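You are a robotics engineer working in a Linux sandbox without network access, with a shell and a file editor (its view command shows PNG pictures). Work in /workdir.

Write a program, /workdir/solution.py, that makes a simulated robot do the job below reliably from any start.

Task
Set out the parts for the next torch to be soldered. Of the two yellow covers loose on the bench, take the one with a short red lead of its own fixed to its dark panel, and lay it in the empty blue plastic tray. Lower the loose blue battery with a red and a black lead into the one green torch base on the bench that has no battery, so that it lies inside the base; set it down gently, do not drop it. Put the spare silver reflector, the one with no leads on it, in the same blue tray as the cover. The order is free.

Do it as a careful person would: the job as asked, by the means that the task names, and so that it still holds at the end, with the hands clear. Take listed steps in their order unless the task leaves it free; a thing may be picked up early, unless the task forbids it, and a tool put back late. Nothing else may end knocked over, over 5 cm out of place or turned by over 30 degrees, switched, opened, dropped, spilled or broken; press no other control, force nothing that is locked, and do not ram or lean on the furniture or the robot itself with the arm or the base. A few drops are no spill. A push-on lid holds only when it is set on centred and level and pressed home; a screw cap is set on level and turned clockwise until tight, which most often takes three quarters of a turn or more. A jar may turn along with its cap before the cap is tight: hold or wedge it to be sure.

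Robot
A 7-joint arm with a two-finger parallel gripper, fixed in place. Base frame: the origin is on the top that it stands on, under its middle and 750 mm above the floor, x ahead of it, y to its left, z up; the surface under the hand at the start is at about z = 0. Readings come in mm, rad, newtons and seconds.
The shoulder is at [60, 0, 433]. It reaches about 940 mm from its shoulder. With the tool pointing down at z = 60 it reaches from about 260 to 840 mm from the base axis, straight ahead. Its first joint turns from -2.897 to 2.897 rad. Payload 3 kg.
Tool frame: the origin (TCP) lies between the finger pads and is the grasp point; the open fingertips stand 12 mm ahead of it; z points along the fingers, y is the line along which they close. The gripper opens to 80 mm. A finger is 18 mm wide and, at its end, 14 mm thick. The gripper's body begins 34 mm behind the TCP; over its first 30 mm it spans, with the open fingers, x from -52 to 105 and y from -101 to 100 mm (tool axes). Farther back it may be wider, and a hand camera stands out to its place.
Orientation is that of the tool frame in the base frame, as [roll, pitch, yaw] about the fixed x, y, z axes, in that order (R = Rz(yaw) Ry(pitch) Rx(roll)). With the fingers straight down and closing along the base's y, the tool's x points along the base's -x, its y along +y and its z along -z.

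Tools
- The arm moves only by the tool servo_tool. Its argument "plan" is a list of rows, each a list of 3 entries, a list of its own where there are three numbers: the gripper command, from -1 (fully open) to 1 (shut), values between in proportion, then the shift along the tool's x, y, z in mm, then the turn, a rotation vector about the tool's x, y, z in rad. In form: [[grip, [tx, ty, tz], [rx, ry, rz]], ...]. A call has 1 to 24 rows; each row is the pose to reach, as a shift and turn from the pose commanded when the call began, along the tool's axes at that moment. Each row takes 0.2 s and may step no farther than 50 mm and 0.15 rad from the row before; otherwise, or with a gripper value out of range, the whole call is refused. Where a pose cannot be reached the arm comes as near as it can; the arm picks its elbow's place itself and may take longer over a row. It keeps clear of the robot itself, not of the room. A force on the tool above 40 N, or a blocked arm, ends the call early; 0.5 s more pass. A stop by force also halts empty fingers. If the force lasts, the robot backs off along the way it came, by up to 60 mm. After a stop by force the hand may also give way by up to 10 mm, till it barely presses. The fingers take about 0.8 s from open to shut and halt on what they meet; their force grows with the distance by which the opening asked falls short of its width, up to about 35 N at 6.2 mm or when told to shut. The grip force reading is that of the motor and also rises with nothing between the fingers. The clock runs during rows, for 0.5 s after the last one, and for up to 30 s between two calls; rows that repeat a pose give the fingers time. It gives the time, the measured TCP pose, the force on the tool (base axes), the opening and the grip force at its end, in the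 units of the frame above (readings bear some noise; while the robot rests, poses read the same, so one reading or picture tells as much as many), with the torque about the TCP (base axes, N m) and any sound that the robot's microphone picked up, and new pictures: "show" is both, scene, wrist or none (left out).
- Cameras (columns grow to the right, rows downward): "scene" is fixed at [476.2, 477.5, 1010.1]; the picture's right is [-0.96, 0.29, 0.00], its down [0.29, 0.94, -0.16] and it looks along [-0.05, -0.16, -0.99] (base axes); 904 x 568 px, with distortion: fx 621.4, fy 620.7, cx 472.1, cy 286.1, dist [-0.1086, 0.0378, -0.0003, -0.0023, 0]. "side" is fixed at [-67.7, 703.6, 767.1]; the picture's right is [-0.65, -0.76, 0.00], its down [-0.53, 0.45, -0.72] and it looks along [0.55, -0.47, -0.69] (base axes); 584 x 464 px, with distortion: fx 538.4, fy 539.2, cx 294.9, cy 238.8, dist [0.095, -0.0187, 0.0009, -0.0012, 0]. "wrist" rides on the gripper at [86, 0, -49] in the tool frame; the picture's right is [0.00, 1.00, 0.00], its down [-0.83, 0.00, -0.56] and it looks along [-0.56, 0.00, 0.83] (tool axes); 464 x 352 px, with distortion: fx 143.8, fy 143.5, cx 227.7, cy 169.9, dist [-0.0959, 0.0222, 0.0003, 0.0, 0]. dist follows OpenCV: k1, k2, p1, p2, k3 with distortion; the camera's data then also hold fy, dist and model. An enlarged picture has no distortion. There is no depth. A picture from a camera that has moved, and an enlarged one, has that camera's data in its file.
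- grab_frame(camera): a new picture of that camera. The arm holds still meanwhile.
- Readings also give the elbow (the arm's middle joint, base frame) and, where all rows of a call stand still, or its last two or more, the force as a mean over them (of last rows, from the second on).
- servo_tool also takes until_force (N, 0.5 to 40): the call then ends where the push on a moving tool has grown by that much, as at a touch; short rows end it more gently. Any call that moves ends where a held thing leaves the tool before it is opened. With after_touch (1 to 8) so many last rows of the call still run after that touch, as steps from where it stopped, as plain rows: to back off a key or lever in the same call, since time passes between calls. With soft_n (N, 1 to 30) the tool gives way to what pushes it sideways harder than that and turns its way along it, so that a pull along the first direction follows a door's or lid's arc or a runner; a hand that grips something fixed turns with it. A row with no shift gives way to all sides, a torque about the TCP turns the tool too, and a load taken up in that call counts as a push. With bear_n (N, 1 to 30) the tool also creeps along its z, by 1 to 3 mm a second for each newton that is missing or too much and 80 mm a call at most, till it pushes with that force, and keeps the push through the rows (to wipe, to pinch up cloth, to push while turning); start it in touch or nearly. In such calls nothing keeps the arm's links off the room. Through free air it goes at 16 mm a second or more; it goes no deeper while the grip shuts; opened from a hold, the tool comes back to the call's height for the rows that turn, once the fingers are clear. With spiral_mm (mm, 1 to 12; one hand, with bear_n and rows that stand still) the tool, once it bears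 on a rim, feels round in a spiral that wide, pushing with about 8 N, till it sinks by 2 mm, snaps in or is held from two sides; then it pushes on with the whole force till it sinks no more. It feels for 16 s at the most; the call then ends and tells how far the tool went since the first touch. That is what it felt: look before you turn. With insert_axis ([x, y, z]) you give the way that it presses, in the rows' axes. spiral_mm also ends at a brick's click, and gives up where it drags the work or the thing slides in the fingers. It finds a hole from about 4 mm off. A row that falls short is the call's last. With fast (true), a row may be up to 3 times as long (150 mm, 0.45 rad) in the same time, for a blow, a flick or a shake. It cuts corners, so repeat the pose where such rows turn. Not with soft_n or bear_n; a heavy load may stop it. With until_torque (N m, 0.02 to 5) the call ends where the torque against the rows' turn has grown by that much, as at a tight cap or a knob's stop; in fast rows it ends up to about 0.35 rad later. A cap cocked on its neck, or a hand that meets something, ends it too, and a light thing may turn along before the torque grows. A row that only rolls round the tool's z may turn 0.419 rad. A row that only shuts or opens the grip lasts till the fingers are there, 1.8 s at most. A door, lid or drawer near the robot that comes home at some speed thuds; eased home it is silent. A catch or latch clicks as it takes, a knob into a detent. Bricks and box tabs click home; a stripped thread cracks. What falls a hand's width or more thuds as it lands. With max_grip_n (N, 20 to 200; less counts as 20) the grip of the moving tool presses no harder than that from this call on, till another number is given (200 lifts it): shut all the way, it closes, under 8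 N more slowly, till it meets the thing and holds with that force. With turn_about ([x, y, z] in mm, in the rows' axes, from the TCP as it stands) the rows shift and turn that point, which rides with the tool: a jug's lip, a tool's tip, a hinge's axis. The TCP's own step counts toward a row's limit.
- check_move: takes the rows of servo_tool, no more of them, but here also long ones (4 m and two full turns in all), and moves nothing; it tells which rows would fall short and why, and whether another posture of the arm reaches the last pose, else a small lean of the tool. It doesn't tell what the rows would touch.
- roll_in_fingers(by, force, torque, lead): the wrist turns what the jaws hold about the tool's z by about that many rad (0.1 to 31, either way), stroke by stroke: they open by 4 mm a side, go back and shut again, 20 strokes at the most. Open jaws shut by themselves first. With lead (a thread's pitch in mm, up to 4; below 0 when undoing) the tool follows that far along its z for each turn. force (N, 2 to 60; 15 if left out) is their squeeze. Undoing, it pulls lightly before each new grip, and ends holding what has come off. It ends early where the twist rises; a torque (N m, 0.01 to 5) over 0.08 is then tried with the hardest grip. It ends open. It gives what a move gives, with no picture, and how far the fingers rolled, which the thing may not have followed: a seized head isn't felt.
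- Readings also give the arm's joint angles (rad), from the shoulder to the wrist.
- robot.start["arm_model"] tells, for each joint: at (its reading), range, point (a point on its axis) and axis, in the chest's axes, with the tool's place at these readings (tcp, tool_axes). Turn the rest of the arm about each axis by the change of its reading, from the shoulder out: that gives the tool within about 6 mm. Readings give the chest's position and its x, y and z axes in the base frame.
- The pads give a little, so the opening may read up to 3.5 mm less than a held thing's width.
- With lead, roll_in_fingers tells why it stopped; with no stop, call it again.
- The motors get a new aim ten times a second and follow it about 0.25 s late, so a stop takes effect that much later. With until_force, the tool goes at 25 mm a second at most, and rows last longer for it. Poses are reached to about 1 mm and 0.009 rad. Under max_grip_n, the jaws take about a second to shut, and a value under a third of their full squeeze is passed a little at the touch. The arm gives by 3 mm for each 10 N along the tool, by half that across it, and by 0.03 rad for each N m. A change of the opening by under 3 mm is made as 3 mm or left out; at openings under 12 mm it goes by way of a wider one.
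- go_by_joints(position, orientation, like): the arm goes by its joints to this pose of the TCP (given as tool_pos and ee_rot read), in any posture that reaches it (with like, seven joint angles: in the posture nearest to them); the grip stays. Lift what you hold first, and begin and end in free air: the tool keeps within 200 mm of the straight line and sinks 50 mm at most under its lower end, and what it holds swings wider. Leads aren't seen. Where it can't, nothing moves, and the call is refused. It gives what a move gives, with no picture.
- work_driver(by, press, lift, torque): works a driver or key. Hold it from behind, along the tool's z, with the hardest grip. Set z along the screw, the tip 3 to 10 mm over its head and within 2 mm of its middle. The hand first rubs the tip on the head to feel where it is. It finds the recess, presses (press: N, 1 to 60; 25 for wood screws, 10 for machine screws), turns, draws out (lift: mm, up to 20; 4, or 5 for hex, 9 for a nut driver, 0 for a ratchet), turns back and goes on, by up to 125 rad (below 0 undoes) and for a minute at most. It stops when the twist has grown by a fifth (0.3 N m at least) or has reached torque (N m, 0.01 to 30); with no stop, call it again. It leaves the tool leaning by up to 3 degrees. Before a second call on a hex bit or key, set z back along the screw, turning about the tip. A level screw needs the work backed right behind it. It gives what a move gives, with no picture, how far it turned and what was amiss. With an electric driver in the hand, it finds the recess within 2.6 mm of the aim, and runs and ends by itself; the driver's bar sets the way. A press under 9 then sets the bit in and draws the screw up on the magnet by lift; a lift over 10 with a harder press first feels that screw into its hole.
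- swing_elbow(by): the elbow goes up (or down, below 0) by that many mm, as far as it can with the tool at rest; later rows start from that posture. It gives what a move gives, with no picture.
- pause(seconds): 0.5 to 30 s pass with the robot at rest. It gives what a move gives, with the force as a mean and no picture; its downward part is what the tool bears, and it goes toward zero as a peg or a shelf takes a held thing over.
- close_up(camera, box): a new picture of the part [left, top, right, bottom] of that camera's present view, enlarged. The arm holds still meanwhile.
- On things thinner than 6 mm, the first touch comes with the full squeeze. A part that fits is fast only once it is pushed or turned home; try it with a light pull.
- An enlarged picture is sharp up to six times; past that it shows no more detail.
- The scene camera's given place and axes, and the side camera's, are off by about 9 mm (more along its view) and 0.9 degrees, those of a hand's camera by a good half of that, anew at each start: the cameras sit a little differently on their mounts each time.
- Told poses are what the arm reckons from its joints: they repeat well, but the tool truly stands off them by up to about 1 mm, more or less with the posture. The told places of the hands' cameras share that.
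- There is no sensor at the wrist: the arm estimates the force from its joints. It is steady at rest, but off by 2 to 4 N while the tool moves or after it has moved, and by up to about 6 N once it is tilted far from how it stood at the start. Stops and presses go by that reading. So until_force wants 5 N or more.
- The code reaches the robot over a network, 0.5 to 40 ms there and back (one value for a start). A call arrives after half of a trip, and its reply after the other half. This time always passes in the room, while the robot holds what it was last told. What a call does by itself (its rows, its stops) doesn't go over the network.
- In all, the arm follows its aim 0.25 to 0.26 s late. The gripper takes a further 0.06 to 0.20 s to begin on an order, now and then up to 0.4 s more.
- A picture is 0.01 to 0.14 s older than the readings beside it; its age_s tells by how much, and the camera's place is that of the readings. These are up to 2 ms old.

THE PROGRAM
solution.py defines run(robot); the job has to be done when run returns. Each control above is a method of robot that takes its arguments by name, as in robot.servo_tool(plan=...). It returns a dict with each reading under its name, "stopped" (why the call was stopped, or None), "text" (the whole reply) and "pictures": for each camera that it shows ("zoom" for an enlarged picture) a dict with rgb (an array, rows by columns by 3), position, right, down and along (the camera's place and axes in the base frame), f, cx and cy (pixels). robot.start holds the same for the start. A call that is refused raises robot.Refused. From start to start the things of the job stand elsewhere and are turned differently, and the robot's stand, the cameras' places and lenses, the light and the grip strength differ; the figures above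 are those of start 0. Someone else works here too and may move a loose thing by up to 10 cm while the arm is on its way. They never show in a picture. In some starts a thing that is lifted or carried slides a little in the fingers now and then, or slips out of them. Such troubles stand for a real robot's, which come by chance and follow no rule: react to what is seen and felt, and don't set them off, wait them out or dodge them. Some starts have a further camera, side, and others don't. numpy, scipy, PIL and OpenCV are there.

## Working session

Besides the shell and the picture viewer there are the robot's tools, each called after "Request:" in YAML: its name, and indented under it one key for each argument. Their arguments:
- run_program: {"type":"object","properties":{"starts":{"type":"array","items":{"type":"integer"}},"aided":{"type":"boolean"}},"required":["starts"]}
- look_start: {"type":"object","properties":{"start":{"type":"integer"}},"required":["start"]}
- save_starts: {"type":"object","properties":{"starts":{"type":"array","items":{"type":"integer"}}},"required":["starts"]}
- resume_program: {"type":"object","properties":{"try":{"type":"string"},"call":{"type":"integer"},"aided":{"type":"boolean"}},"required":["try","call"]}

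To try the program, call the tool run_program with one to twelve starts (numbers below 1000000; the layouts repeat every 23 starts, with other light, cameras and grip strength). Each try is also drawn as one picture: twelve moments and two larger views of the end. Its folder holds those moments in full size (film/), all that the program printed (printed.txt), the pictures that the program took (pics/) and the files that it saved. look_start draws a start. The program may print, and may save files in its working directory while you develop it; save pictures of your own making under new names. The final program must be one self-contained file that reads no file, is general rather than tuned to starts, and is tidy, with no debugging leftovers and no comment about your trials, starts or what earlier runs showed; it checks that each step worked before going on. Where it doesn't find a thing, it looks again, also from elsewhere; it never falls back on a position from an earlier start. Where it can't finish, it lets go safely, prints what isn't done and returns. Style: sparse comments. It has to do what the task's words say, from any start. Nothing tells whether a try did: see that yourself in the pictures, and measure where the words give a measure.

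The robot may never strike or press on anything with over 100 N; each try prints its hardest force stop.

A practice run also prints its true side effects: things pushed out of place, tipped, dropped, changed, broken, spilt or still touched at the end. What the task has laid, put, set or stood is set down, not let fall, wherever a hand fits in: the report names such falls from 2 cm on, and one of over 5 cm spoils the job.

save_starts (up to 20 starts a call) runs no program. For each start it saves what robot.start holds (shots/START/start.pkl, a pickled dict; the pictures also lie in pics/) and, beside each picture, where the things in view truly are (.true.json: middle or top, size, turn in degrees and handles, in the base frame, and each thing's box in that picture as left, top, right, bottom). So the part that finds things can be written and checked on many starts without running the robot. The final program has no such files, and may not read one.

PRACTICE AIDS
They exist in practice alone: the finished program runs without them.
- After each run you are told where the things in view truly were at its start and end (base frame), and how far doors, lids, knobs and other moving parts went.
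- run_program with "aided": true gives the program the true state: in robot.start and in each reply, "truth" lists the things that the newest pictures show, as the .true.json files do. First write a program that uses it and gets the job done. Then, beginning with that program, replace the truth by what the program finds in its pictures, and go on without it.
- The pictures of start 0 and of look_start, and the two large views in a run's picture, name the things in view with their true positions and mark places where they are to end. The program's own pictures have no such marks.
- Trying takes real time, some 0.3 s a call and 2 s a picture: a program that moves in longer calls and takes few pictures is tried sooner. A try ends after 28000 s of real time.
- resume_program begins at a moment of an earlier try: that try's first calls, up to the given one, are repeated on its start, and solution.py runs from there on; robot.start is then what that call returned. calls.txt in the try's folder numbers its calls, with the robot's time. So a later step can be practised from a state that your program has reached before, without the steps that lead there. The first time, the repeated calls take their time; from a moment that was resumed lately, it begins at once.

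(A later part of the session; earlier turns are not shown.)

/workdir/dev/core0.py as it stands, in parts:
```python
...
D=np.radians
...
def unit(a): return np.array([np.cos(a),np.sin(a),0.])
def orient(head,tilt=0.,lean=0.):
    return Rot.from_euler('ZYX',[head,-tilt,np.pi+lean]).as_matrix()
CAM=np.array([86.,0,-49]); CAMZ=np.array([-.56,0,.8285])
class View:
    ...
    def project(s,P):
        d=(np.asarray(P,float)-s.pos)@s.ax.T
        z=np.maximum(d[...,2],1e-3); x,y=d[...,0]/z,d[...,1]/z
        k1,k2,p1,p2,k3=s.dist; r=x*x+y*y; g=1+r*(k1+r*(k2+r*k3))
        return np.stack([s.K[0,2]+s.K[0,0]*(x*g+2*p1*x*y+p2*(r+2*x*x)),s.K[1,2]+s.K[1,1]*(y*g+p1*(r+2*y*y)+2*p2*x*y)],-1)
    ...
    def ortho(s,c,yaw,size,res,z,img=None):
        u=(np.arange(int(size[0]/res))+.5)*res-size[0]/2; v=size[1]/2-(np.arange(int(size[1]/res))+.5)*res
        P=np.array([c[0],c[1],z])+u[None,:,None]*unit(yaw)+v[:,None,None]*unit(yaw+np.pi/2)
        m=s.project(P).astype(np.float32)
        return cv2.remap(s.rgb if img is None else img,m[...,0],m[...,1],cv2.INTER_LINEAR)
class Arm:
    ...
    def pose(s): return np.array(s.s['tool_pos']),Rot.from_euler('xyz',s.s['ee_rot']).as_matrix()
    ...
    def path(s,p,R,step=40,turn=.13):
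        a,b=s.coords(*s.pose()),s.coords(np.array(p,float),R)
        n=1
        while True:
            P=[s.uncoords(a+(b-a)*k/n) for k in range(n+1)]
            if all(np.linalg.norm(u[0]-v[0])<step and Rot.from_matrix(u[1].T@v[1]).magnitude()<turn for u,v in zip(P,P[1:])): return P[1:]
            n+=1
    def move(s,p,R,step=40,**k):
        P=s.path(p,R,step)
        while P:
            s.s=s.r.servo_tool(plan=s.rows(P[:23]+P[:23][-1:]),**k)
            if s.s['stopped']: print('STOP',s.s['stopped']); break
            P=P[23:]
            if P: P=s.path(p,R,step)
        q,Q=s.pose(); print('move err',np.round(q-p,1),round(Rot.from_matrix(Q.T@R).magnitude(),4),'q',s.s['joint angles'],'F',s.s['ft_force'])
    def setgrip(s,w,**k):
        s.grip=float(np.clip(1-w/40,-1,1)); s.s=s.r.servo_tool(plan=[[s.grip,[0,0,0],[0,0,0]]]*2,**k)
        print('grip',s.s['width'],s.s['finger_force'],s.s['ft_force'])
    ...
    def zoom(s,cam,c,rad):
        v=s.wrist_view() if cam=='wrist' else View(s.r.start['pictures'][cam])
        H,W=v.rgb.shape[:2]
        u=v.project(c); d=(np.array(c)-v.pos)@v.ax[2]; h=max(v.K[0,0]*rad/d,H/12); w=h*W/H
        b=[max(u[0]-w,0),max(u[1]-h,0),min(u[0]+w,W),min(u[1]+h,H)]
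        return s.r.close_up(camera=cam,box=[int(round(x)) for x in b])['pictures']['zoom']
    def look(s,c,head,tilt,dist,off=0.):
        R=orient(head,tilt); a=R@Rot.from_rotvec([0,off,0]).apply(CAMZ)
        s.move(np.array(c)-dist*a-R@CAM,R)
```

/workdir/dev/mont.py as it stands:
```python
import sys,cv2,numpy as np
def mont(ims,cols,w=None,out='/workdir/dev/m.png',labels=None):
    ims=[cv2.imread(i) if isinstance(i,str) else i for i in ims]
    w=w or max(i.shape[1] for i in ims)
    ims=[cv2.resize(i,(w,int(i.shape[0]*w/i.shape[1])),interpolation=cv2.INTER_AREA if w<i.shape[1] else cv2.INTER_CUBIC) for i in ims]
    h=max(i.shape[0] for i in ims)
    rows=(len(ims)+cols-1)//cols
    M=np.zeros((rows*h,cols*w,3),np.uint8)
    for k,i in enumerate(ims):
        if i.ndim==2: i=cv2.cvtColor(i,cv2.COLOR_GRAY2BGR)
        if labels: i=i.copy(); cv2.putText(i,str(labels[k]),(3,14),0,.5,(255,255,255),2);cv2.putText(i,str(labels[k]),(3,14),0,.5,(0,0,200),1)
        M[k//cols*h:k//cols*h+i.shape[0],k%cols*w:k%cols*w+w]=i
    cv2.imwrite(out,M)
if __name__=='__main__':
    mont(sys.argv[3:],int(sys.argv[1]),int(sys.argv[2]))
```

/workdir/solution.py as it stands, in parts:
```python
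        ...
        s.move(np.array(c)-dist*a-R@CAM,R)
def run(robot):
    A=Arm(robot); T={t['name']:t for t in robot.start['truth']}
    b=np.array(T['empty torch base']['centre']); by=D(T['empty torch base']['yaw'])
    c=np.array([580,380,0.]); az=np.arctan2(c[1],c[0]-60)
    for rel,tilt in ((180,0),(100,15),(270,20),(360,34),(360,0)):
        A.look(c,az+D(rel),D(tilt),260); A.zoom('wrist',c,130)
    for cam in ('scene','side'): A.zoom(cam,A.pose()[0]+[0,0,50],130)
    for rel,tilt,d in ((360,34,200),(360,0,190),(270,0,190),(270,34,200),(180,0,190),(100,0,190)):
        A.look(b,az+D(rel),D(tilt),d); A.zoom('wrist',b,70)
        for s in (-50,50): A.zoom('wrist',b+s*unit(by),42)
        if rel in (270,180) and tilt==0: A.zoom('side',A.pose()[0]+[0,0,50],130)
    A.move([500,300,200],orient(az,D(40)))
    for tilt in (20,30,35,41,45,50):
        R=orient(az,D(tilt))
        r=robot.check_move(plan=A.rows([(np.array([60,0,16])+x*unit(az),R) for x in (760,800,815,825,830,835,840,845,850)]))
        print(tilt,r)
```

View /workdir/dev/m.png

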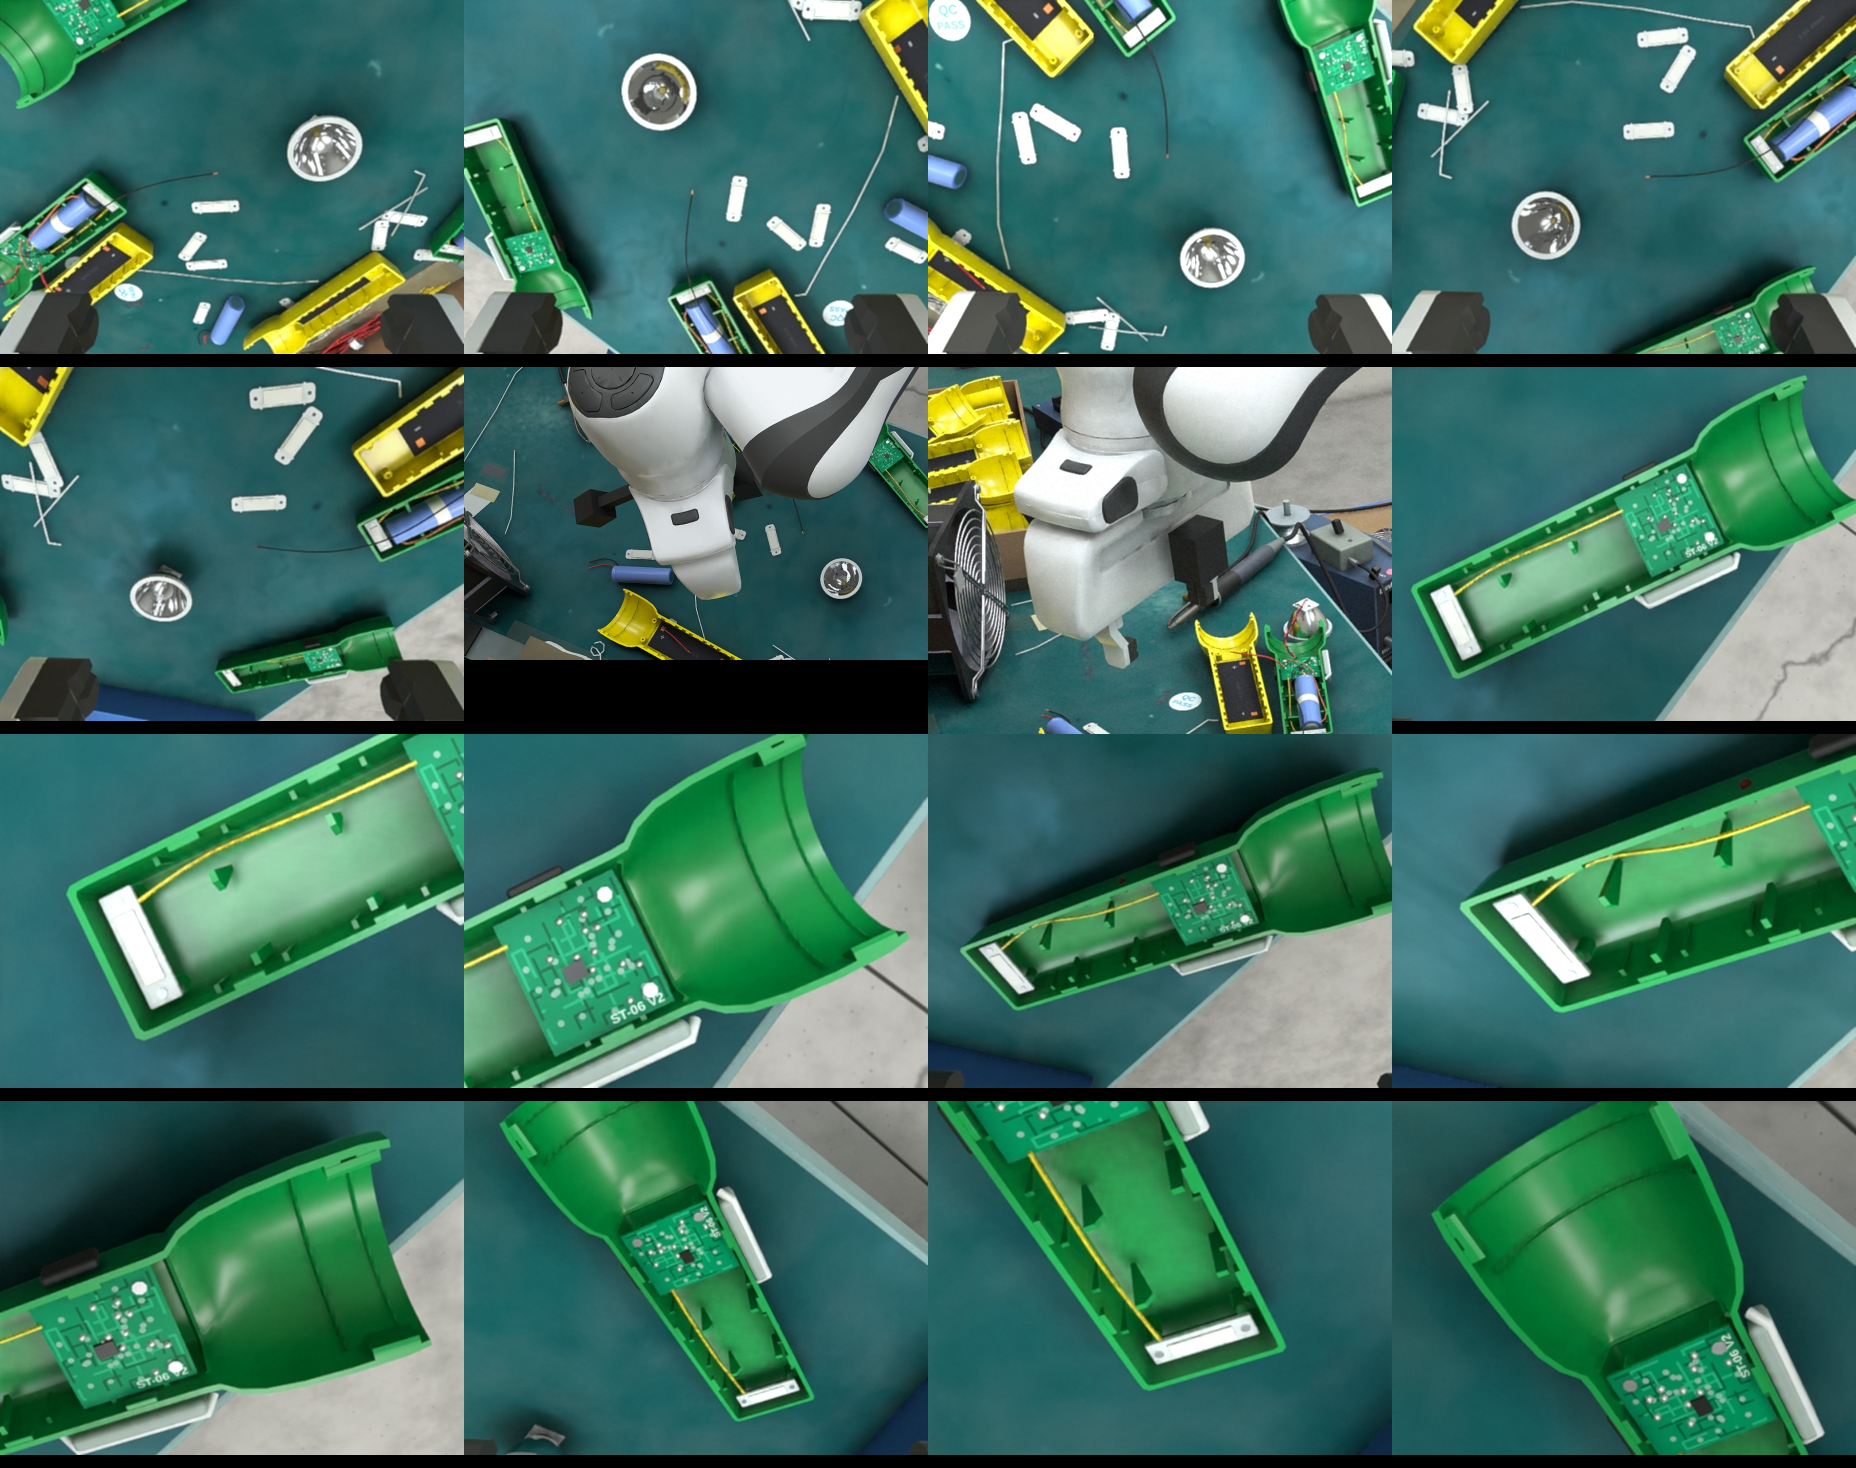

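```bash
cd /workdir; cat > dev/cal.py <<'E'
import sys; sys.path.insert(0,'/workdir/dev')
from core0 import *
import json
from scipy.optimize import least_squares
from mont import mont
def load(f):
    c=json.load(open(f.replace('.png','.json'))); c['rgb']=cv2.imread(f)[...,::-1].copy(); return c
def meet(o,d):
    # o,d: (n,v,3) with nan for unseen
    ok=np.isfinite(d[...,0]); d=np.nan_to_num(d); d=d/np.maximum(np.linalg.norm(d,axis=-1,keepdims=True),1e-9)
    M=(np.eye(3)-d[...,:,None]*d[...,None,:])*ok[...,None,None]
    P=np.linalg.solve(M.sum(1),(M@o[...,None]).sum(1))[...,0]
    return P,(M@(P[:,None]-o)[...,None])[...,0]
def calibrate(pics,c,verbose=False):
    fix=np.zeros(6); res=.6; S=330; z0=0.
    for search in (26,10):
        V=[View(p,fix) for p in pics]
        O=[];OK=[]
        for v in V:
            g=cv2.cvtColor(v.rgb,cv2.COLOR_RGB2GRAY).astype(np.float32)
            O.append(cv2.GaussianBlur(np.sqrt(v.ortho(c,0,(S,S),res,z0,g)),(0,0),1.))
            OK.append(cv2.erode((v.ortho(c,0,(S,S),res,z0,np.ones_like(g))>.99).astype(np.uint8),np.ones((25,25))))
        h=11; N=O[0].shape[0]; tracks=[]
        for i in range(len(V)):
            m=OK[i].copy(); b=h+search+1; m[:b]=m[-b:]=0; m[:,:b]=m[:,-b:]=0
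            pts=cv2.goodFeaturesToTrack(O[i],120,.002,9,mask=m,blockSize=7)
            for x,y in pts[:,0].astype(int):
                t=O[i][y-h:y+h+1,x-h:x+h+1]; tr=np.full((len(V),2),np.nan); tr[i]=x,y
                for j in range(len(V)):
                    if j==i: continue
                    s=cv2.matchTemplate(O[j][y-h-search:y+h+search+1,x-h-search:x+h+search+1],t,cv2.TM_CCOEFF_NORMED)
                    _,best,_,(u,w)=cv2.minMaxLoc(s)
                    if best<.88 or min(u,w)==0 or max(u,w)==2*search or not OK[j][y+w-search,x+u-search]: continue
                    q=s[w-1:w+2,u-1:u+2]
                    g=np.array([q[1,2]-q[1,0],q[2,1]-q[0,1]])/2; xy=(q[0,0]+q[2,2]-q[0,2]-q[2,0])/4
                    H=np.array([[q[1,0]+q[1,2]-2*best,xy],[xy,q[0,1]+q[2,1]-2*best]])
                    if np.linalg.eigvalsh(H)[1]>-.003: continue
                    tr[j]=np.array([x+u-search,y+w-search])-np.linalg.solve(H,g)
                if np.isfinite(tr[:,0]).sum()>=3: tracks.append(tr)
        tr=np.array(tracks)
        P=np.dstack([c[0]+(tr[...,0]+.5)*res-S/2,c[1]+S/2-(tr[...,1]+.5)*res,np.full(tr.shape[:2],z0)])
        loc=np.stack([(P[:,j]-v.pos)@v.ax.T for j,v in enumerate(V)],1)
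        def solve(f,loc):
            W=[View(p,f) for p in pics]
            return meet(np.array([w.pos for w in W])[None],np.stack([loc[:,j]@w.ax for j,w in enumerate(W)],1))
        def resid(f,loc): return np.r_[solve(f,loc)[1].ravel(),f[:3]/30,f[3:]/.06]
        keep=np.ones(len(loc),bool)
        for it in range(3):
            r=least_squares(resid,fix,args=(loc[keep],),loss='soft_l1',f_scale=.15,x_scale=[1,1,1,.004,.004,.004]); fix=r.x
            X,e=solve(fix,loc); e=np.linalg.norm(e,axis=2).max(1); keep=e<max(.4,np.percentile(e,60))
        if verbose: print(len(loc),keep.sum(),np.round(fix[:3],2),np.round(np.degrees(fix[3:]),2),'err',np.round(np.percentile(e,[25,50,75]),2),'z',np.round(np.percentile(X[keep,2],[10,25,50,75,90]),1))
    return fix
if __name__=='__main__':
    R='/workdir/runs/004_start1/pics/'
    pics=[load(R+'%03d_zoom.png'%i) for i in (2,4,7,9,12)]
    import time;t=time.time()
    c=np.array([580,380,0.])
    fix=calibrate(pics,c,True); print(time.time()-t); np.save('/workdir/dev/fix1.npy',fix)
    for sub in ((0,1,2),(0,2,4),(1,2,3),(0,1,2,4),(2,3,4)): print(sub); calibrate([pics[i] for i in sub],c,True)
E
python3 dev/cal.py
```

```text
286 184 [-0.59  1.18 66.81] [ 0.06  0.32 -0.15] err [0.21 0.3  0.46] z [-0.1 -0.   0.3 11.2 12.9]
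155 122 [-0.39  0.98 53.8 ] [ 0.15  0.38 -0.13] err [0.17 0.25 0.37] z [0.  0.1 0.3 2.1 3.5]
1.4874358177185059
(0, 1, 2)
91 89 [-7.3000e-01 -1.9000e-01  2.2833e+02] [ 0.52 -0.26  3.39] err [0.07 0.1  0.11] z [1.4 1.5 1.5 2.1 3.2]
6 3 [-8.33  2.37  0.74] [ 0.1  -1.36 -0.42] err [0.14 0.51 0.95] z [1.6 1.7 1.9 1.9 1.9]
(0, 2, 4)
96 76 [ -2.47   1.59 -31.09] [ 0.18 -0.03  0.56] err [0.1  0.12 0.28] z [0.3 0.6 0.6 1.  1.8]
102 93 [ -1.36   1.29 -34.56] [0.23 0.18 0.25] err [0.09 0.13 0.25] z [0.4 0.6 0.7 1.1 2.6]
(1, 2, 3)
112 91 [-2.3   0.84 69.34] [ 0.18 -0.19  1.08] err [0.06 0.09 0.25] z [-0.   0.   0.2  9.5 14.1]
67 57 [-1.9   0.76 71.79] [ 0.2  -0.08  1.01] err [0.05 0.11 0.24] z [ 0.   0.1  0.2 10.5 14.9]
(0, 1, 2, 4)
171 117 [ 0.17  1.44 52.88] [ 0.07  0.53 -0.61] err [0.13 0.29 0.45] z [ 0.3  0.3  0.5  2.2 13.1]
94 83 [-1.97  1.56  3.29] [0.18 0.02 0.4 ] err [0.12 0.18 0.26] z [0.7 0.9 1.  1.3 2.5]
(2, 3, 4)
116 103 [-8.0000e-02  4.1000e-01  1.3438e+02] [ 0.11  0.44 -0.8 ] err [0.07 0.1  0.21] z [-1.4 -1.4 -1.2 -0.5  6.5]
46 42 [ 0.27  0.41 99.64] [ 0.21  0.58 -0.63] err [0.09 0.12 0.24] z [-0.9 -0.8 -0.6  0.8  9. ]
```

```bash
cd /workdir; python3 - <<'E'
import re
s=open('dev/cal.py').read()
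s=s.replace("return P,(M@(P[:,None]-o)[...,None])[...,0]","w=P[:,None]-o\n    return P,(M@w[...,None])[...,0]*250/np.linalg.norm(w,axis=-1,keepdims=True)")
s=s.replace("def calibrate(pics,c,verbose=False):","def calibrate(pics,c,verbose=False,S=330):").replace("res=.6; S=330;","res=.6;").replace("f[:3]/30,f[3:]/.06","f[:3]/8,f[3:]/.016")
s=s[:s.index("if __name__")]
open('dev/cal.py','w').write(s)
E
cat > dev/exp3.py <<'E'
def run(robot):
    A=Arm(robot); T={t['name']:t for t in robot.start['truth']}
    c=np.mean([T[n]['centre'] for n in ('empty torch base','wired battery','cover with a red lead','spare reflector')],0)*[1,1,0]
    az=np.arctan2(c[1],c[0]-60); pickle.dump((c,T),open('c.pkl','wb'))
    for rel,tilt,d in ((110,20,300),(180,0,220),(180,10,320),(270,20,200),(345,10,290),(345,10,190)):
        A.look(c,az+D(rel),D(tilt),d); A.zoom('wrist',c,130)
    A.setgrip(0); p,R=A.pose(); A.zoom('wrist',p,25)
    A.setgrip(30); p,R=A.pose(); A.zoom('wrist',p,30)
    A.setgrip(80)
    for n in ('cover with a red lead','wired battery'):
        b=np.array(T[n]['centre']); az=np.arctan2(b[1],b[0]-60)
        for rel,tilt,d in ((360,20,220),(330,10,200),(300,0,200))[:1+2*(n[0]=='c')]:
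            A.look(b,az+D(rel),D(tilt),d,D(-15) if rel==360 else 0); A.zoom('wrist',b,80)
    b=np.array(T['spare reflector']['centre']); az=np.arctan2(b[1],b[0]-60)
    A.move(b+[0,0,130],orient(az+D(270)));
    for rel in (270,180):
        A.move(b+[0,0,60]+70*unit(az+D(rel)),orient(az+D(rel)));A.zoom('wrist',b,40)
        A.move(b+[0,0,130],orient(az+D(rel)))
E
cat dev/core0.py dev/exp3.py | sed "s/^def run(robot):/def print(*a): open('log.txt','a').write(' '.join(map(str,a))+'\\\\n')\ndef run(robot):/" > solution.py; grep -n "def print" solution.py
```

```text
74:def print(*a): open('log.txt','a').write(' '.join(map(str,a))+'\n')
```

Request:
run_program:
  starts: [3,7]
  aided: true

```text
start 3: the program ran to its end; ended at 37 s after 32 calls; force stops 0; side effects: none; picture: runs/005_start3/film.png
truly, at the start (base frame, mm): cover with a red lead middle [654.0, 487.0, 10.0], turned -5.0 degrees; finished goods tray middle [188.0, 314.0, 15.0], turned -103.0 degrees; wired battery middle [731.0, 430.0, 9.0], turned 19.0 degrees; empty torch base middle [520.0, 294.0, 11.0], turned 124.0 degrees; spare reflector middle [393.0, 320.0, 14.0], turned -160.0 degrees; reflector middle [323.0, 480.0, 17.0], turned to -0.0 degrees (shut 0.0, open 360.0); reflector middle [287.0, 528.0, 17.0], turned to -0.1 degrees (shut 0.0, open 360.0); conveyor switch middle [6.0, 522.0, 69.0], turned to -24.0 degrees (shut -24.0, open 24.0); reflector middle [255.0, 631.0, 15.0], turned to 0.0 degrees (shut 0.0, open 360.0); reflector middle [349.0, 607.0, 15.0], turned to -0.0 degrees (shut 0.0, open 360.0); green torch base middle [413.0, 540.0, 11.0], turned -160.0 degrees; green torch base middle [457.0, 491.0, 11.0], turned -156.0 degrees; torch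 base without a reflector middle [398.0, 694.0, 24.0], turned -107.0 degrees; green torch base middle [338.0, 717.0, 9.0], turned -111.0 degrees; green torch base middle [426.0, 670.0, 9.0], turned -100.0 degrees; led strip middle [533.0, 470.0, 1.0], turned -65.0 degrees
truly, at the end (base frame, mm): cover with a red lead middle [654.0, 487.0, 10.0], turned -5.0 degrees; finished goods tray middle [188.0, 314.0, 15.0], turned -103.0 degrees; wired battery middle [731.0, 430.0, 9.0], turned 19.0 degrees; empty torch base middle [520.0, 294.0, 11.0], turned 124.0 degrees; spare reflector middle [393.0, 320.0, 14.0], turned -160.0 degrees; reflector lug middle [457.0, 343.0, 25.0], slid to -0.0 (shut 0.0, open 2.0); reflector middle [323.0, 480.0, 17.0], turned to -0.0 degrees (shut 0.0, open 360.0); green torch base middle [457.0, 491.0, 11.0], turned -156.0 degrees; led strip middle [533.0, 470.0, 1.0], turned -65.0 degrees; green torch base middle [413.0, 540.0, 11.0], turned -160.0 degrees; led strip middle [557.0, 469.0, 2.0], turned -134.0 degrees; reflector middle [287.0, 528.0, 17.0], turned to -0.1 degrees (shut 0.0, open 360.0); led strip middle [616.0, 336.0, 1.0], turned -50.0 degrees; led strip middle [544.0, 528.0, 2.0], turned -58.0 degrees; led strip middle [667.0, 346.0, 1.0], turned 5.0 degrees; reflector middle [349.0, 607.0, 15.0], turned to -0.0 degrees (shut 0.0, open 360.0)
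truly, parts that move: reflector turns from 0 (shut) to 360 (open) degrees: -0 at the start, -0 to -0 on the way, -0 at the end; reflector turns from 0 (shut) to 360 (open) degrees: -0.1 at the start, -0.1 to -0.1 on the way, -0.1 at the end; conveyor switch turns from -24 (shut) to 24 (open) degrees: -24 at the start, -24 to -24 on the way, -24 at the end; reflector turns from 0 (shut) to 360 (open) degrees: 0 at the start, 0 to 0 on the way, 0 at the end; reflector turns from 0 (shut) to 360 (open) degrees: -0 at the start, -0 to -0 on the way, -0 at the end; solder wire turns from 0 (shut) to 360 (open) degrees: -0 at the start, -0 to -0 on the way, -0 at the end; solder wire turns from 0 (shut) to 360 (open) degrees: -0 at the start, -0 to -0 on the way, -0 at the end; reflector lug slides from 0 (shut) to 2 (open) mm: -0 at the start, -0 to -0 on the way, -0 at the end

start 7: the program ran to its end; ended at 38 s after 32 calls; force stops 0; side effects: none; picture: runs/005_start7/film.png
truly, at the start (base frame, mm): cover with a red lead middle [654.0, 487.0, 10.0], turned -5.0 degrees; finished goods tray middle [201.0, 342.0, 15.0], turned -59.0 degrees; wired battery middle [731.0, 430.0, 9.0], turned 19.0 degrees; empty torch base middle [552.0, 277.0, 11.0], turned -1.0 degrees; spare reflector middle [397.0, 333.0, 14.0], turned -179.0 degrees; conveyor switch middle [6.0, 522.0, 69.0], turned to -24.0 degrees (shut -24.0, open 24.0); reflector middle [287.0, 528.0, 17.0], turned to -0.1 degrees (shut 0.0, open 360.0); reflector middle [255.0, 631.0, 15.0], turned to 0.0 degrees (shut 0.0, open 360.0); reflector lead middle [313.0, 525.0, 19.0], turned to 0.0 degrees (shut 0.0, open 360.0); grey soldering station plug middle [-120.0,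 433.0, 14.0], turned 0.0 degrees; reflector lead middle [277.0, 641.0, 17.0], turned to 0.0 degrees (shut 0.0, open 360.0); reflector lead middle [332.0, 511.0, 23.0], turned to 0.0 degrees (shut 0.0, open 360.0); reflector middle [323.0, 480.0, 17.0], turned to -0.0 degrees (shut 0.0, open 360.0); reflector middle [77.0, 748.0, 8.0], turned to 0.4 degrees (shut 0.0, open 360.0); reflector lead middle [309.0, 656.0, 21.0], turned to -0.0 degrees (shut 0.0, open 360.0); reflector lead middle [348.0, 476.0, 20.0], turned to 0.0 degrees (shut 0.0, open 360.0)
truly, at the end (base frame, mm): cover with a red lead middle [654.0, 487.0, 10.0], turned -5.0 degrees; finished goods tray middle [201.0, 342.0, 15.0], turned -59.0 degrees; wired battery middle [731.0, 430.0, 9.0], turned 19.0 degrees; empty torch base middle [552.0, 277.0, 11.0], turned -1.0 degrees; spare reflector middle [397.0, 333.0, 14.0], turned -179.0 degrees; reflector lead middle [370.0, 460.0, 25.0], turned to 0.0 degrees (shut 0.0, open 360.0); reflector lead middle [392.0, 468.0, 26.0], turned to -0.0 degrees (shut 0.0, open 360.0); reflector lead middle [417.0, 478.0, 22.0], turned to 0.0 degrees (shut 0.0, open 360.0); reflector lead middle [348.0, 476.0, 20.0], turned to 0.0 degrees (shut 0.0, open 360.0); reflector middle [323.0, 480.0, 17.0], turned to -0.0 degrees (shut 0.0, open 360.0); reflector lead middle [356.0, 510.0, 23.0], turned to 0.0 degrees (shut 0.0, open 360.0); green torch base middle [457.0, 491.0, 11.0], turned -156.0 degrees; reflector lead middle [378.0, 521.0, 22.0], turned to -0.0 degrees (shut 0.0, open 360.0); reflector lead middle [332.0, 511.0, 23.0], turned to 0.0 degrees (shut 0.0, open 360.0); led strip middle [533.0, 470.0, 1.0], turned -65.0 degrees; reflector lead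 middle [313.0, 525.0, 19.0], turned to 0.0 degrees (shut 0.0, open 360.0)
truly, parts that move: conveyor switch turns from -24 (shut) to 24 (open) degrees: -24 at the start, -24 to -24 on the way, -24 at the end; reflector turns from 0 (shut) to 360 (open) degrees: -0.1 at the start, -0.1 to -0.1 on the way, -0.1 at the end; reflector turns from 0 (shut) to 360 (open) degrees: 0 at the start, 0 to 0 on the way, 0 at the end; reflector lead turns from 0 (shut) to 360 (open) degrees: 0 at the start, 0 to 0 on the way, 0 at the end; reflector lead turns from 0 (shut) to 360 (open) degrees: 0 at the start, 0 to 0 on the way, 0 at the end; reflector lead turns from 0 (shut) to 360 (open) degrees: 0 at the start, 0 to 0 on the way, 0 at the end; reflector turns from 0 (shut) to 360 (open) degrees: -0 at the start, -0 to -0 on the way, -0 at the end; reflector turns from 0 (shut) to 360 (open) degrees: 0.4 at the start, 0.4 to 0.4 on the way, 0.4 at the end
```

```bash
cd /workdir; cat runs/005_start3/log.txt | cut -c1-150; cat > dev/t1.py <<'E'
from cal import *
import glob
for s in (3,7):
    R=f'/workdir/runs/005_start{s}/'
    F=sorted(glob.glob(R+'pics/*zoom.png')); c,T=pickle.load(open(R+'c.pkl','rb'))
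    pics=[load(f) for f in F[:6]]
    fix=calibrate(pics,c,True); np.save(f'/workdir/dev/fix{s}.npy',fix)
    for sub in ((0,1,3,4),(0,2,3,5),(1,2,3,4),(1,3,4)): print(sub); calibrate([pics[i] for i in sub],c,True)
mont(F,4,464)
E
cd dev; python3 t1.py
```

```text
move err [ 0.6 -0.1 -0.2] 0.0051 q [0.693, 0.63, -0.129, 1.723, 0.475, 0.997, 0.859] F [-1.2, 1.6, -1.7]
move err [-0.7  0.4  0.5] 0.0027 q [0.675, 0.646, -0.035, 1.984, 0.045, 0.51, -0.03] F [-1.6, 0.6, -0.8]
move err [-0.1  0.8 -0.3] 0.0045 q [0.675, 0.473, -0.038, 1.932, 0.026, 0.909, -0.019] F [-1.0, -1.0, -0.7]
move err [ 0.2 -1.4 -0.5] 0.0042 q [0.71, 0.785, 0.009, 1.756, -0.565, 0.712, -1.042] F [-0.1, 0.2, -0.6]
move err [0.2 0.5 0.6] 0.0058 q [0.202, 0.707, 0.457, 1.791, -0.59, 0.6, -2.503] F [1.1, -0.1, -1.1]
move err [ 0.  -0.5 -0.6] 0.0048 q [0.297, 0.799, 0.316, 1.885, -0.703, 0.386, -2.379] F [1.5, -1.4, -1.9]
grip 0.0 34.4 [1.5, -1.5, -2.1]
grip 30.1 0.1 [1.4, -1.5, -1.9]
grip 80.0 0.0 [1.4, -1.6, -1.9]
move err [-0.2  0.4 -0.1] 0.002 q [0.38, 1.201, 0.447, 1.155, -0.688, 0.562, -2.806] F [1.1, 1.8, -0.5]
move err [-0.1  0.   0.7] 0.0034 q [0.45, 1.094, 0.349, 1.234, -0.574, 0.756, -2.306] F [0.9, -0.2, -2.2]
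move err [-0.4  0.4 -0.1] 0.0069 q [0.48, 1.239, 0.34, 0.913, -0.374, 1.042, -1.998] F [1.5, 0.1, -1.6]
move err [ 1.  -0.2  0.4] 0.0028 q [0.342, 1.332, 0.429, 0.885, -0.588, 0.667, -2.916] F [0.3, -1.6, 0.4]
move err [-0.1 -1.1 -1.4] 0.0043 q [0.463, 0.386, 0.243, 2.494, -0.325, 0.283, -1.337] F [0.3, 0.1, 0.5]
move err [-0.1 -0.5  0.5] 0.0034 q [0.417, 0.597, 0.12, 2.398, -0.421, 0.164, -1.401] F [0.6, -1.6, -0.2]
move err [0.1 0.9 0.1] 0.0048 q [0.452, 0.386, 0.255, 2.487, -0.34, 0.295, -1.323] F [0.8, -1.1, -1.6]
move err [-0.7  0.   0. ] 0.0065 q [0.801, 0.518, 0.009, 2.637, 0.194, -0.012, -0.147] F [-0.7, 1.8, -0.6]
move err [0.  0.4 0.6] 0.0079 q [0.89, 0.368, -0.099, 2.501, 0.131, 0.271, -0.101] F [-1.0, 0.5, -0.7]
469 281 [ 2.55  1.97 -2.34] [ 0.18 -0.19  0.34] err [0.28 0.47 1.09] z [ 1.5  1.7  4.9 19.4 22.2]
261 156 [ 2.58  1.81 -2.46] [ 0.2  -0.19  0.32] err [0.25 0.41 0.75] z [ 1.3  1.4  1.6  3.2 11.7]
(0, 1, 3, 4)
236 141 [ 2.18  2.62 -1.43] [ 0.01 -0.27  0.43] err [0.22 0.41 0.81] z [ 1.1  1.3  2.7 20.1 22.4]
121 72 [ 2.57  2.79 -1.89] [-0.03 -0.18  0.08] err [0.15 0.4  0.56] z [0.9 0.9 1.2 1.8 2.7]
(0, 2, 3, 5)
247 148 [ 3.56  1.62 -2.51] [ 0.25  0.07 -0.36] err [0.16 0.29 0.72] z [ 1.2  1.4  2.6 17.  21.5]
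139 92 [ 3.54  1.41 -2.78] [ 0.27  0.06 -0.5 ] err [0.13 0.22 0.5 ] z [0.7 0.9 1.1 2.2 2.7]
(1, 2, 3, 4)
242 152 [ 2.5   2.51 -2.93] [ 0.15 -0.23  0.41] err [0.16 0.3  0.75] z [ 2.2  2.4  3.2 14.3 21.4]
135 107 [ 2.59  2.39 -3.41] [ 0.17 -0.22  0.5 ] err [0.14 0.21 0.37] z [2.2 2.3 2.5 3.5 4.2]
(1, 3, 4)
114 93 [ 3.09  2.28 -5.09] [ 0.28 -0.11  0.42] err [0.12 0.18 0.35] z [ 3.1  3.2  3.4  4.8 15.2]
84 76 [ 2.9   2.16 -4.68] [ 0.27 -0.16  0.51] err [0.1  0.15 0.22] z [2.7 2.8 3.  3.4 4.4]
516 309 [-2.14 -1.45 -0.44] [ 0.16 -0.06 -0.04] err [0.28 0.43 0.9 ] z [ 0.4  0.6  8.2 18.8 20.7]
294 176 [-1.99 -1.62 -0.15] [ 0.2  -0.03 -0.08] err [0.31 0.41 0.75] z [0.1 0.4 0.6 3.6 5.7]
(0, 1, 3, 4)
244 146 [-1.83 -1.53 -1.07] [0.19 0.01 0.04] err [0.25 0.34 0.72] z [ 0.4  0.5  2.1 16.6 19.4]
139 91 [-1.78 -1.59 -0.36] [0.2  0.01 0.15] err [0.26 0.31 0.54] z [0.  0.3 0.5 0.8 2.2]
(0, 2, 3, 5)
261 156 [-1.92 -1.21 -1.15] [ 0.19 -0.02 -0.25] err [0.16 0.32 0.61] z [ 1.7  1.9  3.  15.  21.2]
154 104 [-1.89 -1.25 -0.66] [ 0.19 -0.01 -0.27] err [0.11 0.28 0.47] z [1.4 1.7 1.8 2.4 4.5]
(1, 2, 3, 4)
231 148 [-2.22 -1.1  -0.36] [ 0.06 -0.07  0.26] err [0.22 0.32 0.58] z [-0.2  0.   0.3  3.3 18.9]
155 119 [-2.04 -1.17 -0.51] [ 0.07 -0.04  0.32] err [0.23 0.27 0.36] z [-0.6 -0.1  0.2  0.5  2. ]
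(1, 3, 4)
105 88 [ 0.67 -1.26 -4.16] [ 0.46  0.57 -1.13] err [0.11 0.15 0.29] z [3.2 3.4 3.6 4.8 5.5]
87 81 [ 0.84 -1.26 -4.15] [ 0.47  0.61 -1.2 ] err [0.1  0.13 0.19] z [3.2 3.5 3.7 4.  5.4]
```

View /workdir/dev/m.png

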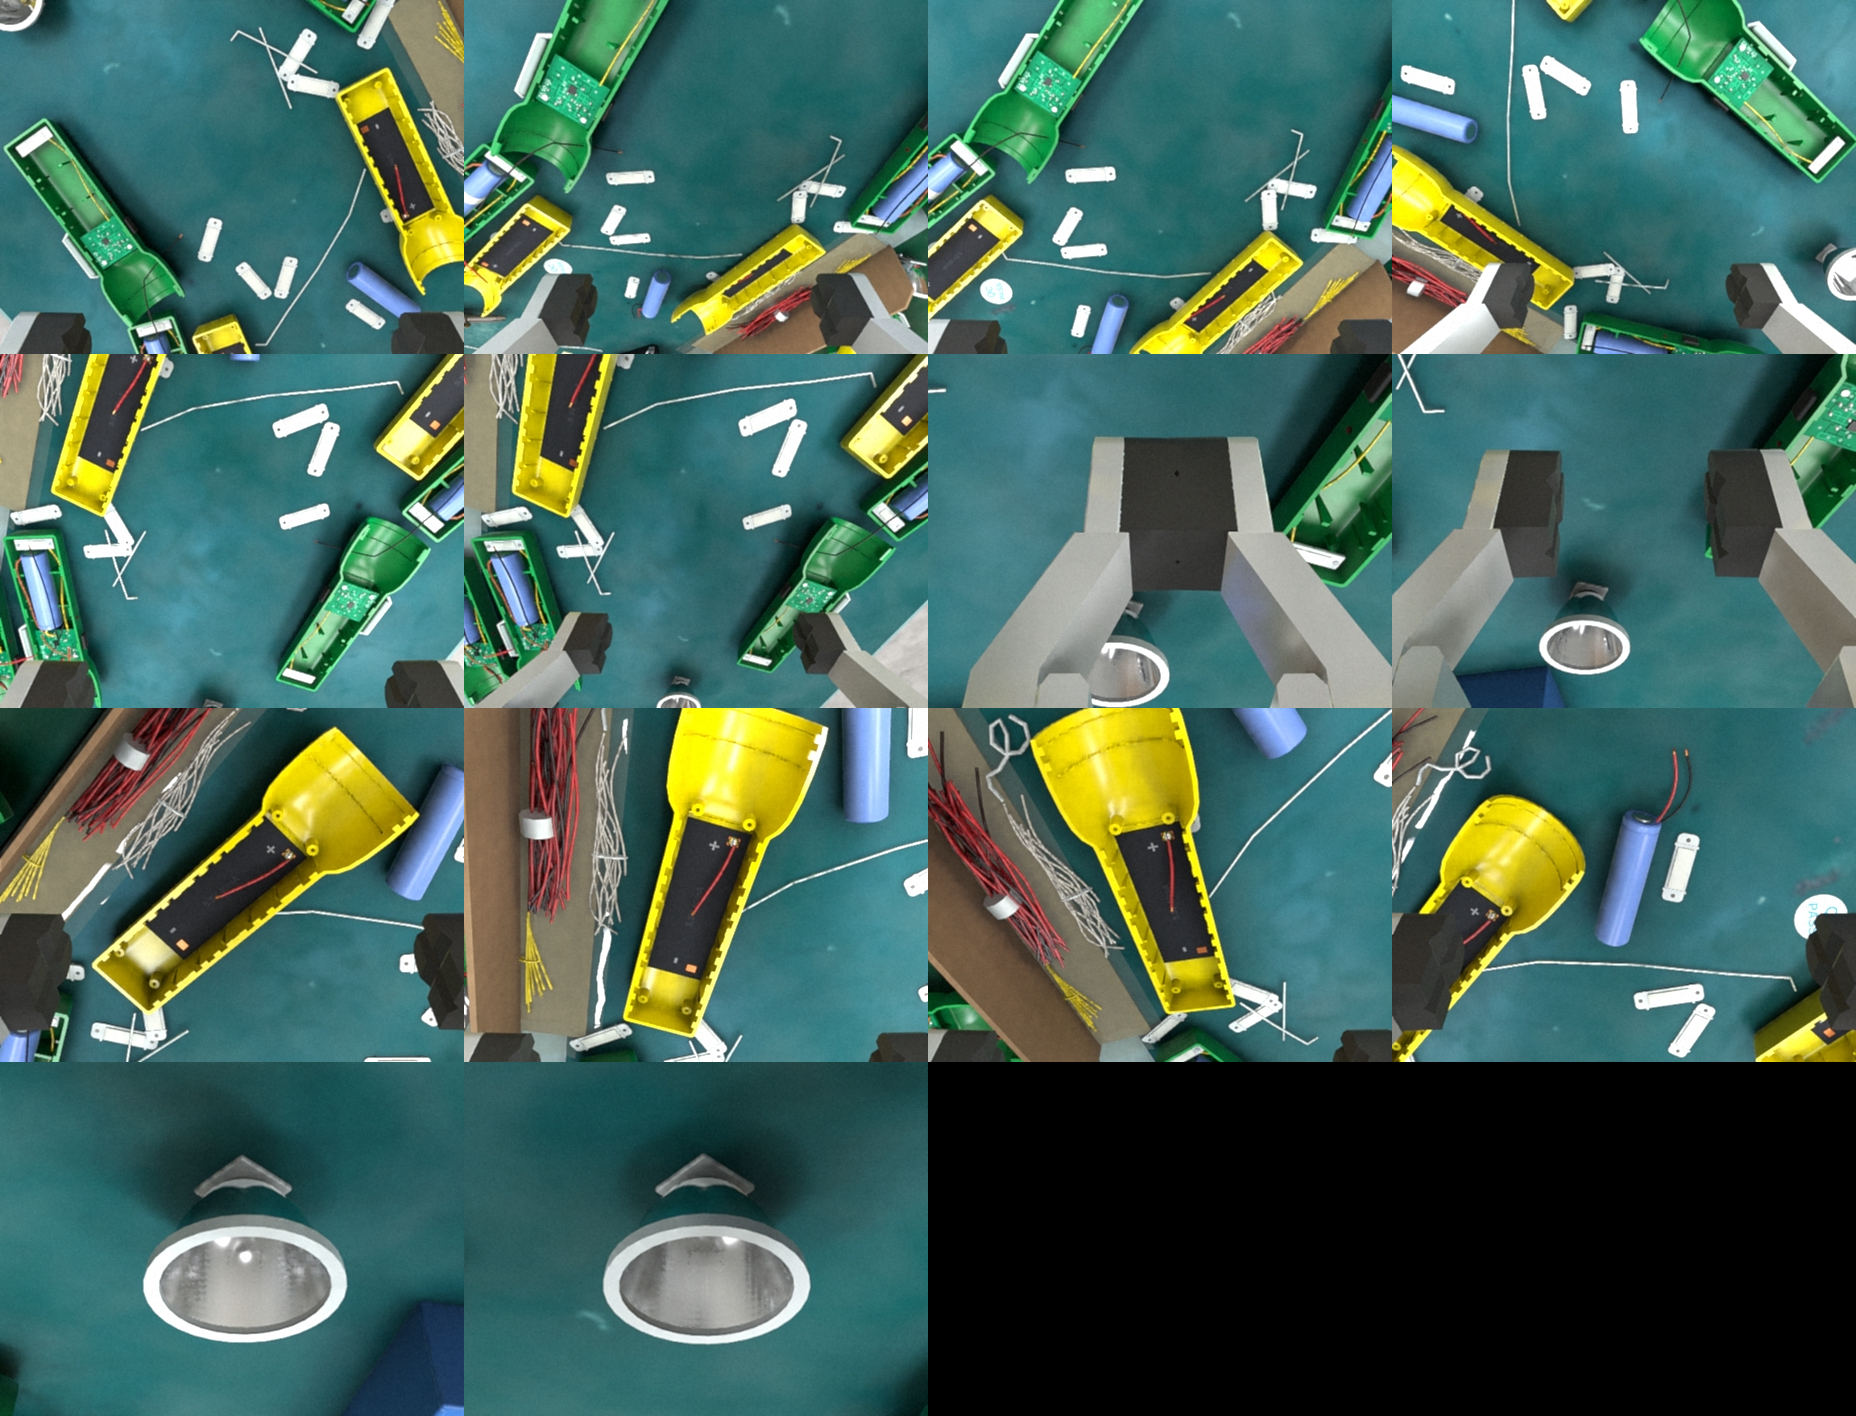

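```bash
cd /workdir/dev; cat > t2.py <<'E'
from cal import *
import glob
ims=[]
for s in (3,7):
    R=f'/workdir/runs/005_start{s}/'
    F=sorted(glob.glob(R+'pics/*zoom.png')); fix=np.load(f'fix{s}.npy')
    for f,w in ((F[6],0),(F[7],30.1)):
        c=load(f); c['position']=CAM; c['right']=[0,1,0]; c['along']=CAMZ; c['down']=np.cross(CAMZ,[0,1,0])
        v=View(c,fix); im=cv2.resize(cv2.convertScaleAbs(c['rgb'][...,::-1],alpha=1.3),None,fx=2,fy=2,interpolation=cv2.INTER_CUBIC)
        for sg in (-1,1):
            for x in (8.75,-8.75):
              for t in (0,8):
                for z in (12.2,-5.6):
                    u=v.project([x,sg*(w/2+t),z])*2+.5; cv2.circle(im,(int(u[0]),int(u[1])),3,(0,0,255),1)
        ims.append(im)
mont(ims,2)
c=load(F[6]); print({k:v for k,v in c.items() if k!='rgb'})
import pickle
for s in range(6):
    d=pickle.load(open(f'/workdir/shots/{s}/start.pkl','rb')); w=d['pictures']['wrist']; R=Rot.from_euler('xyz',d['ee_rot']).as_matrix()
    print(np.round(R.T@(w['position']-d['tool_pos']),2),np.round(R.T@w['along'],4),w['f'],w['cx'],w['cy'],w['dist'])
E
python3 t2.py
```

```text
{'position': [655.5, 409.4, 173.1], 'right': [0.3564, -0.9344, 0.006], 'down': [-0.8524, -0.3224, 0.4116], 'along': [-0.3827, -0.1517, -0.9113], 'f': 575.6, 'cx': 232.8, 'cy': -117.1, 'age_s': 0.048}
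[ 86.1   -0.09 -48.9 ] [-0.5618  0.0015  0.8273] 143.8 227.7 169.9 [-0.0959  0.0222  0.0003  0.      0.    ]
[ 8.59e+01  4.00e-02 -4.88e+01] [-0.562  -0.0015  0.8271] 143.8 227.7 169.9 [-0.0959  0.0222  0.0003  0.      0.    ]
[ 8.59e+01 -2.00e-02 -4.87e+01] [-0.563   0.0017  0.8264] 143.8 227.7 169.9 [-0.0959  0.0222  0.0003  0.      0.    ]
[ 86.    -0.17 -49.2 ] [-5.620e-01 -2.000e-04  8.271e-01] 143.8 227.7 169.9 [-0.0959  0.0222  0.0003  0.      0.    ]
[ 8.58e+01 -2.00e-02 -4.88e+01] [-5.635e-01 -5.000e-04  8.261e-01] 143.8 227.7 169.9 [-0.0959  0.0222  0.0003  0.      0.    ]
[ 85.8    0.21 -48.8 ] [-5.628e-01  6.000e-04  8.266e-01] 143.8 227.7 169.9 [-0.0959  0.0222  0.0003  0.      0.    ]
```

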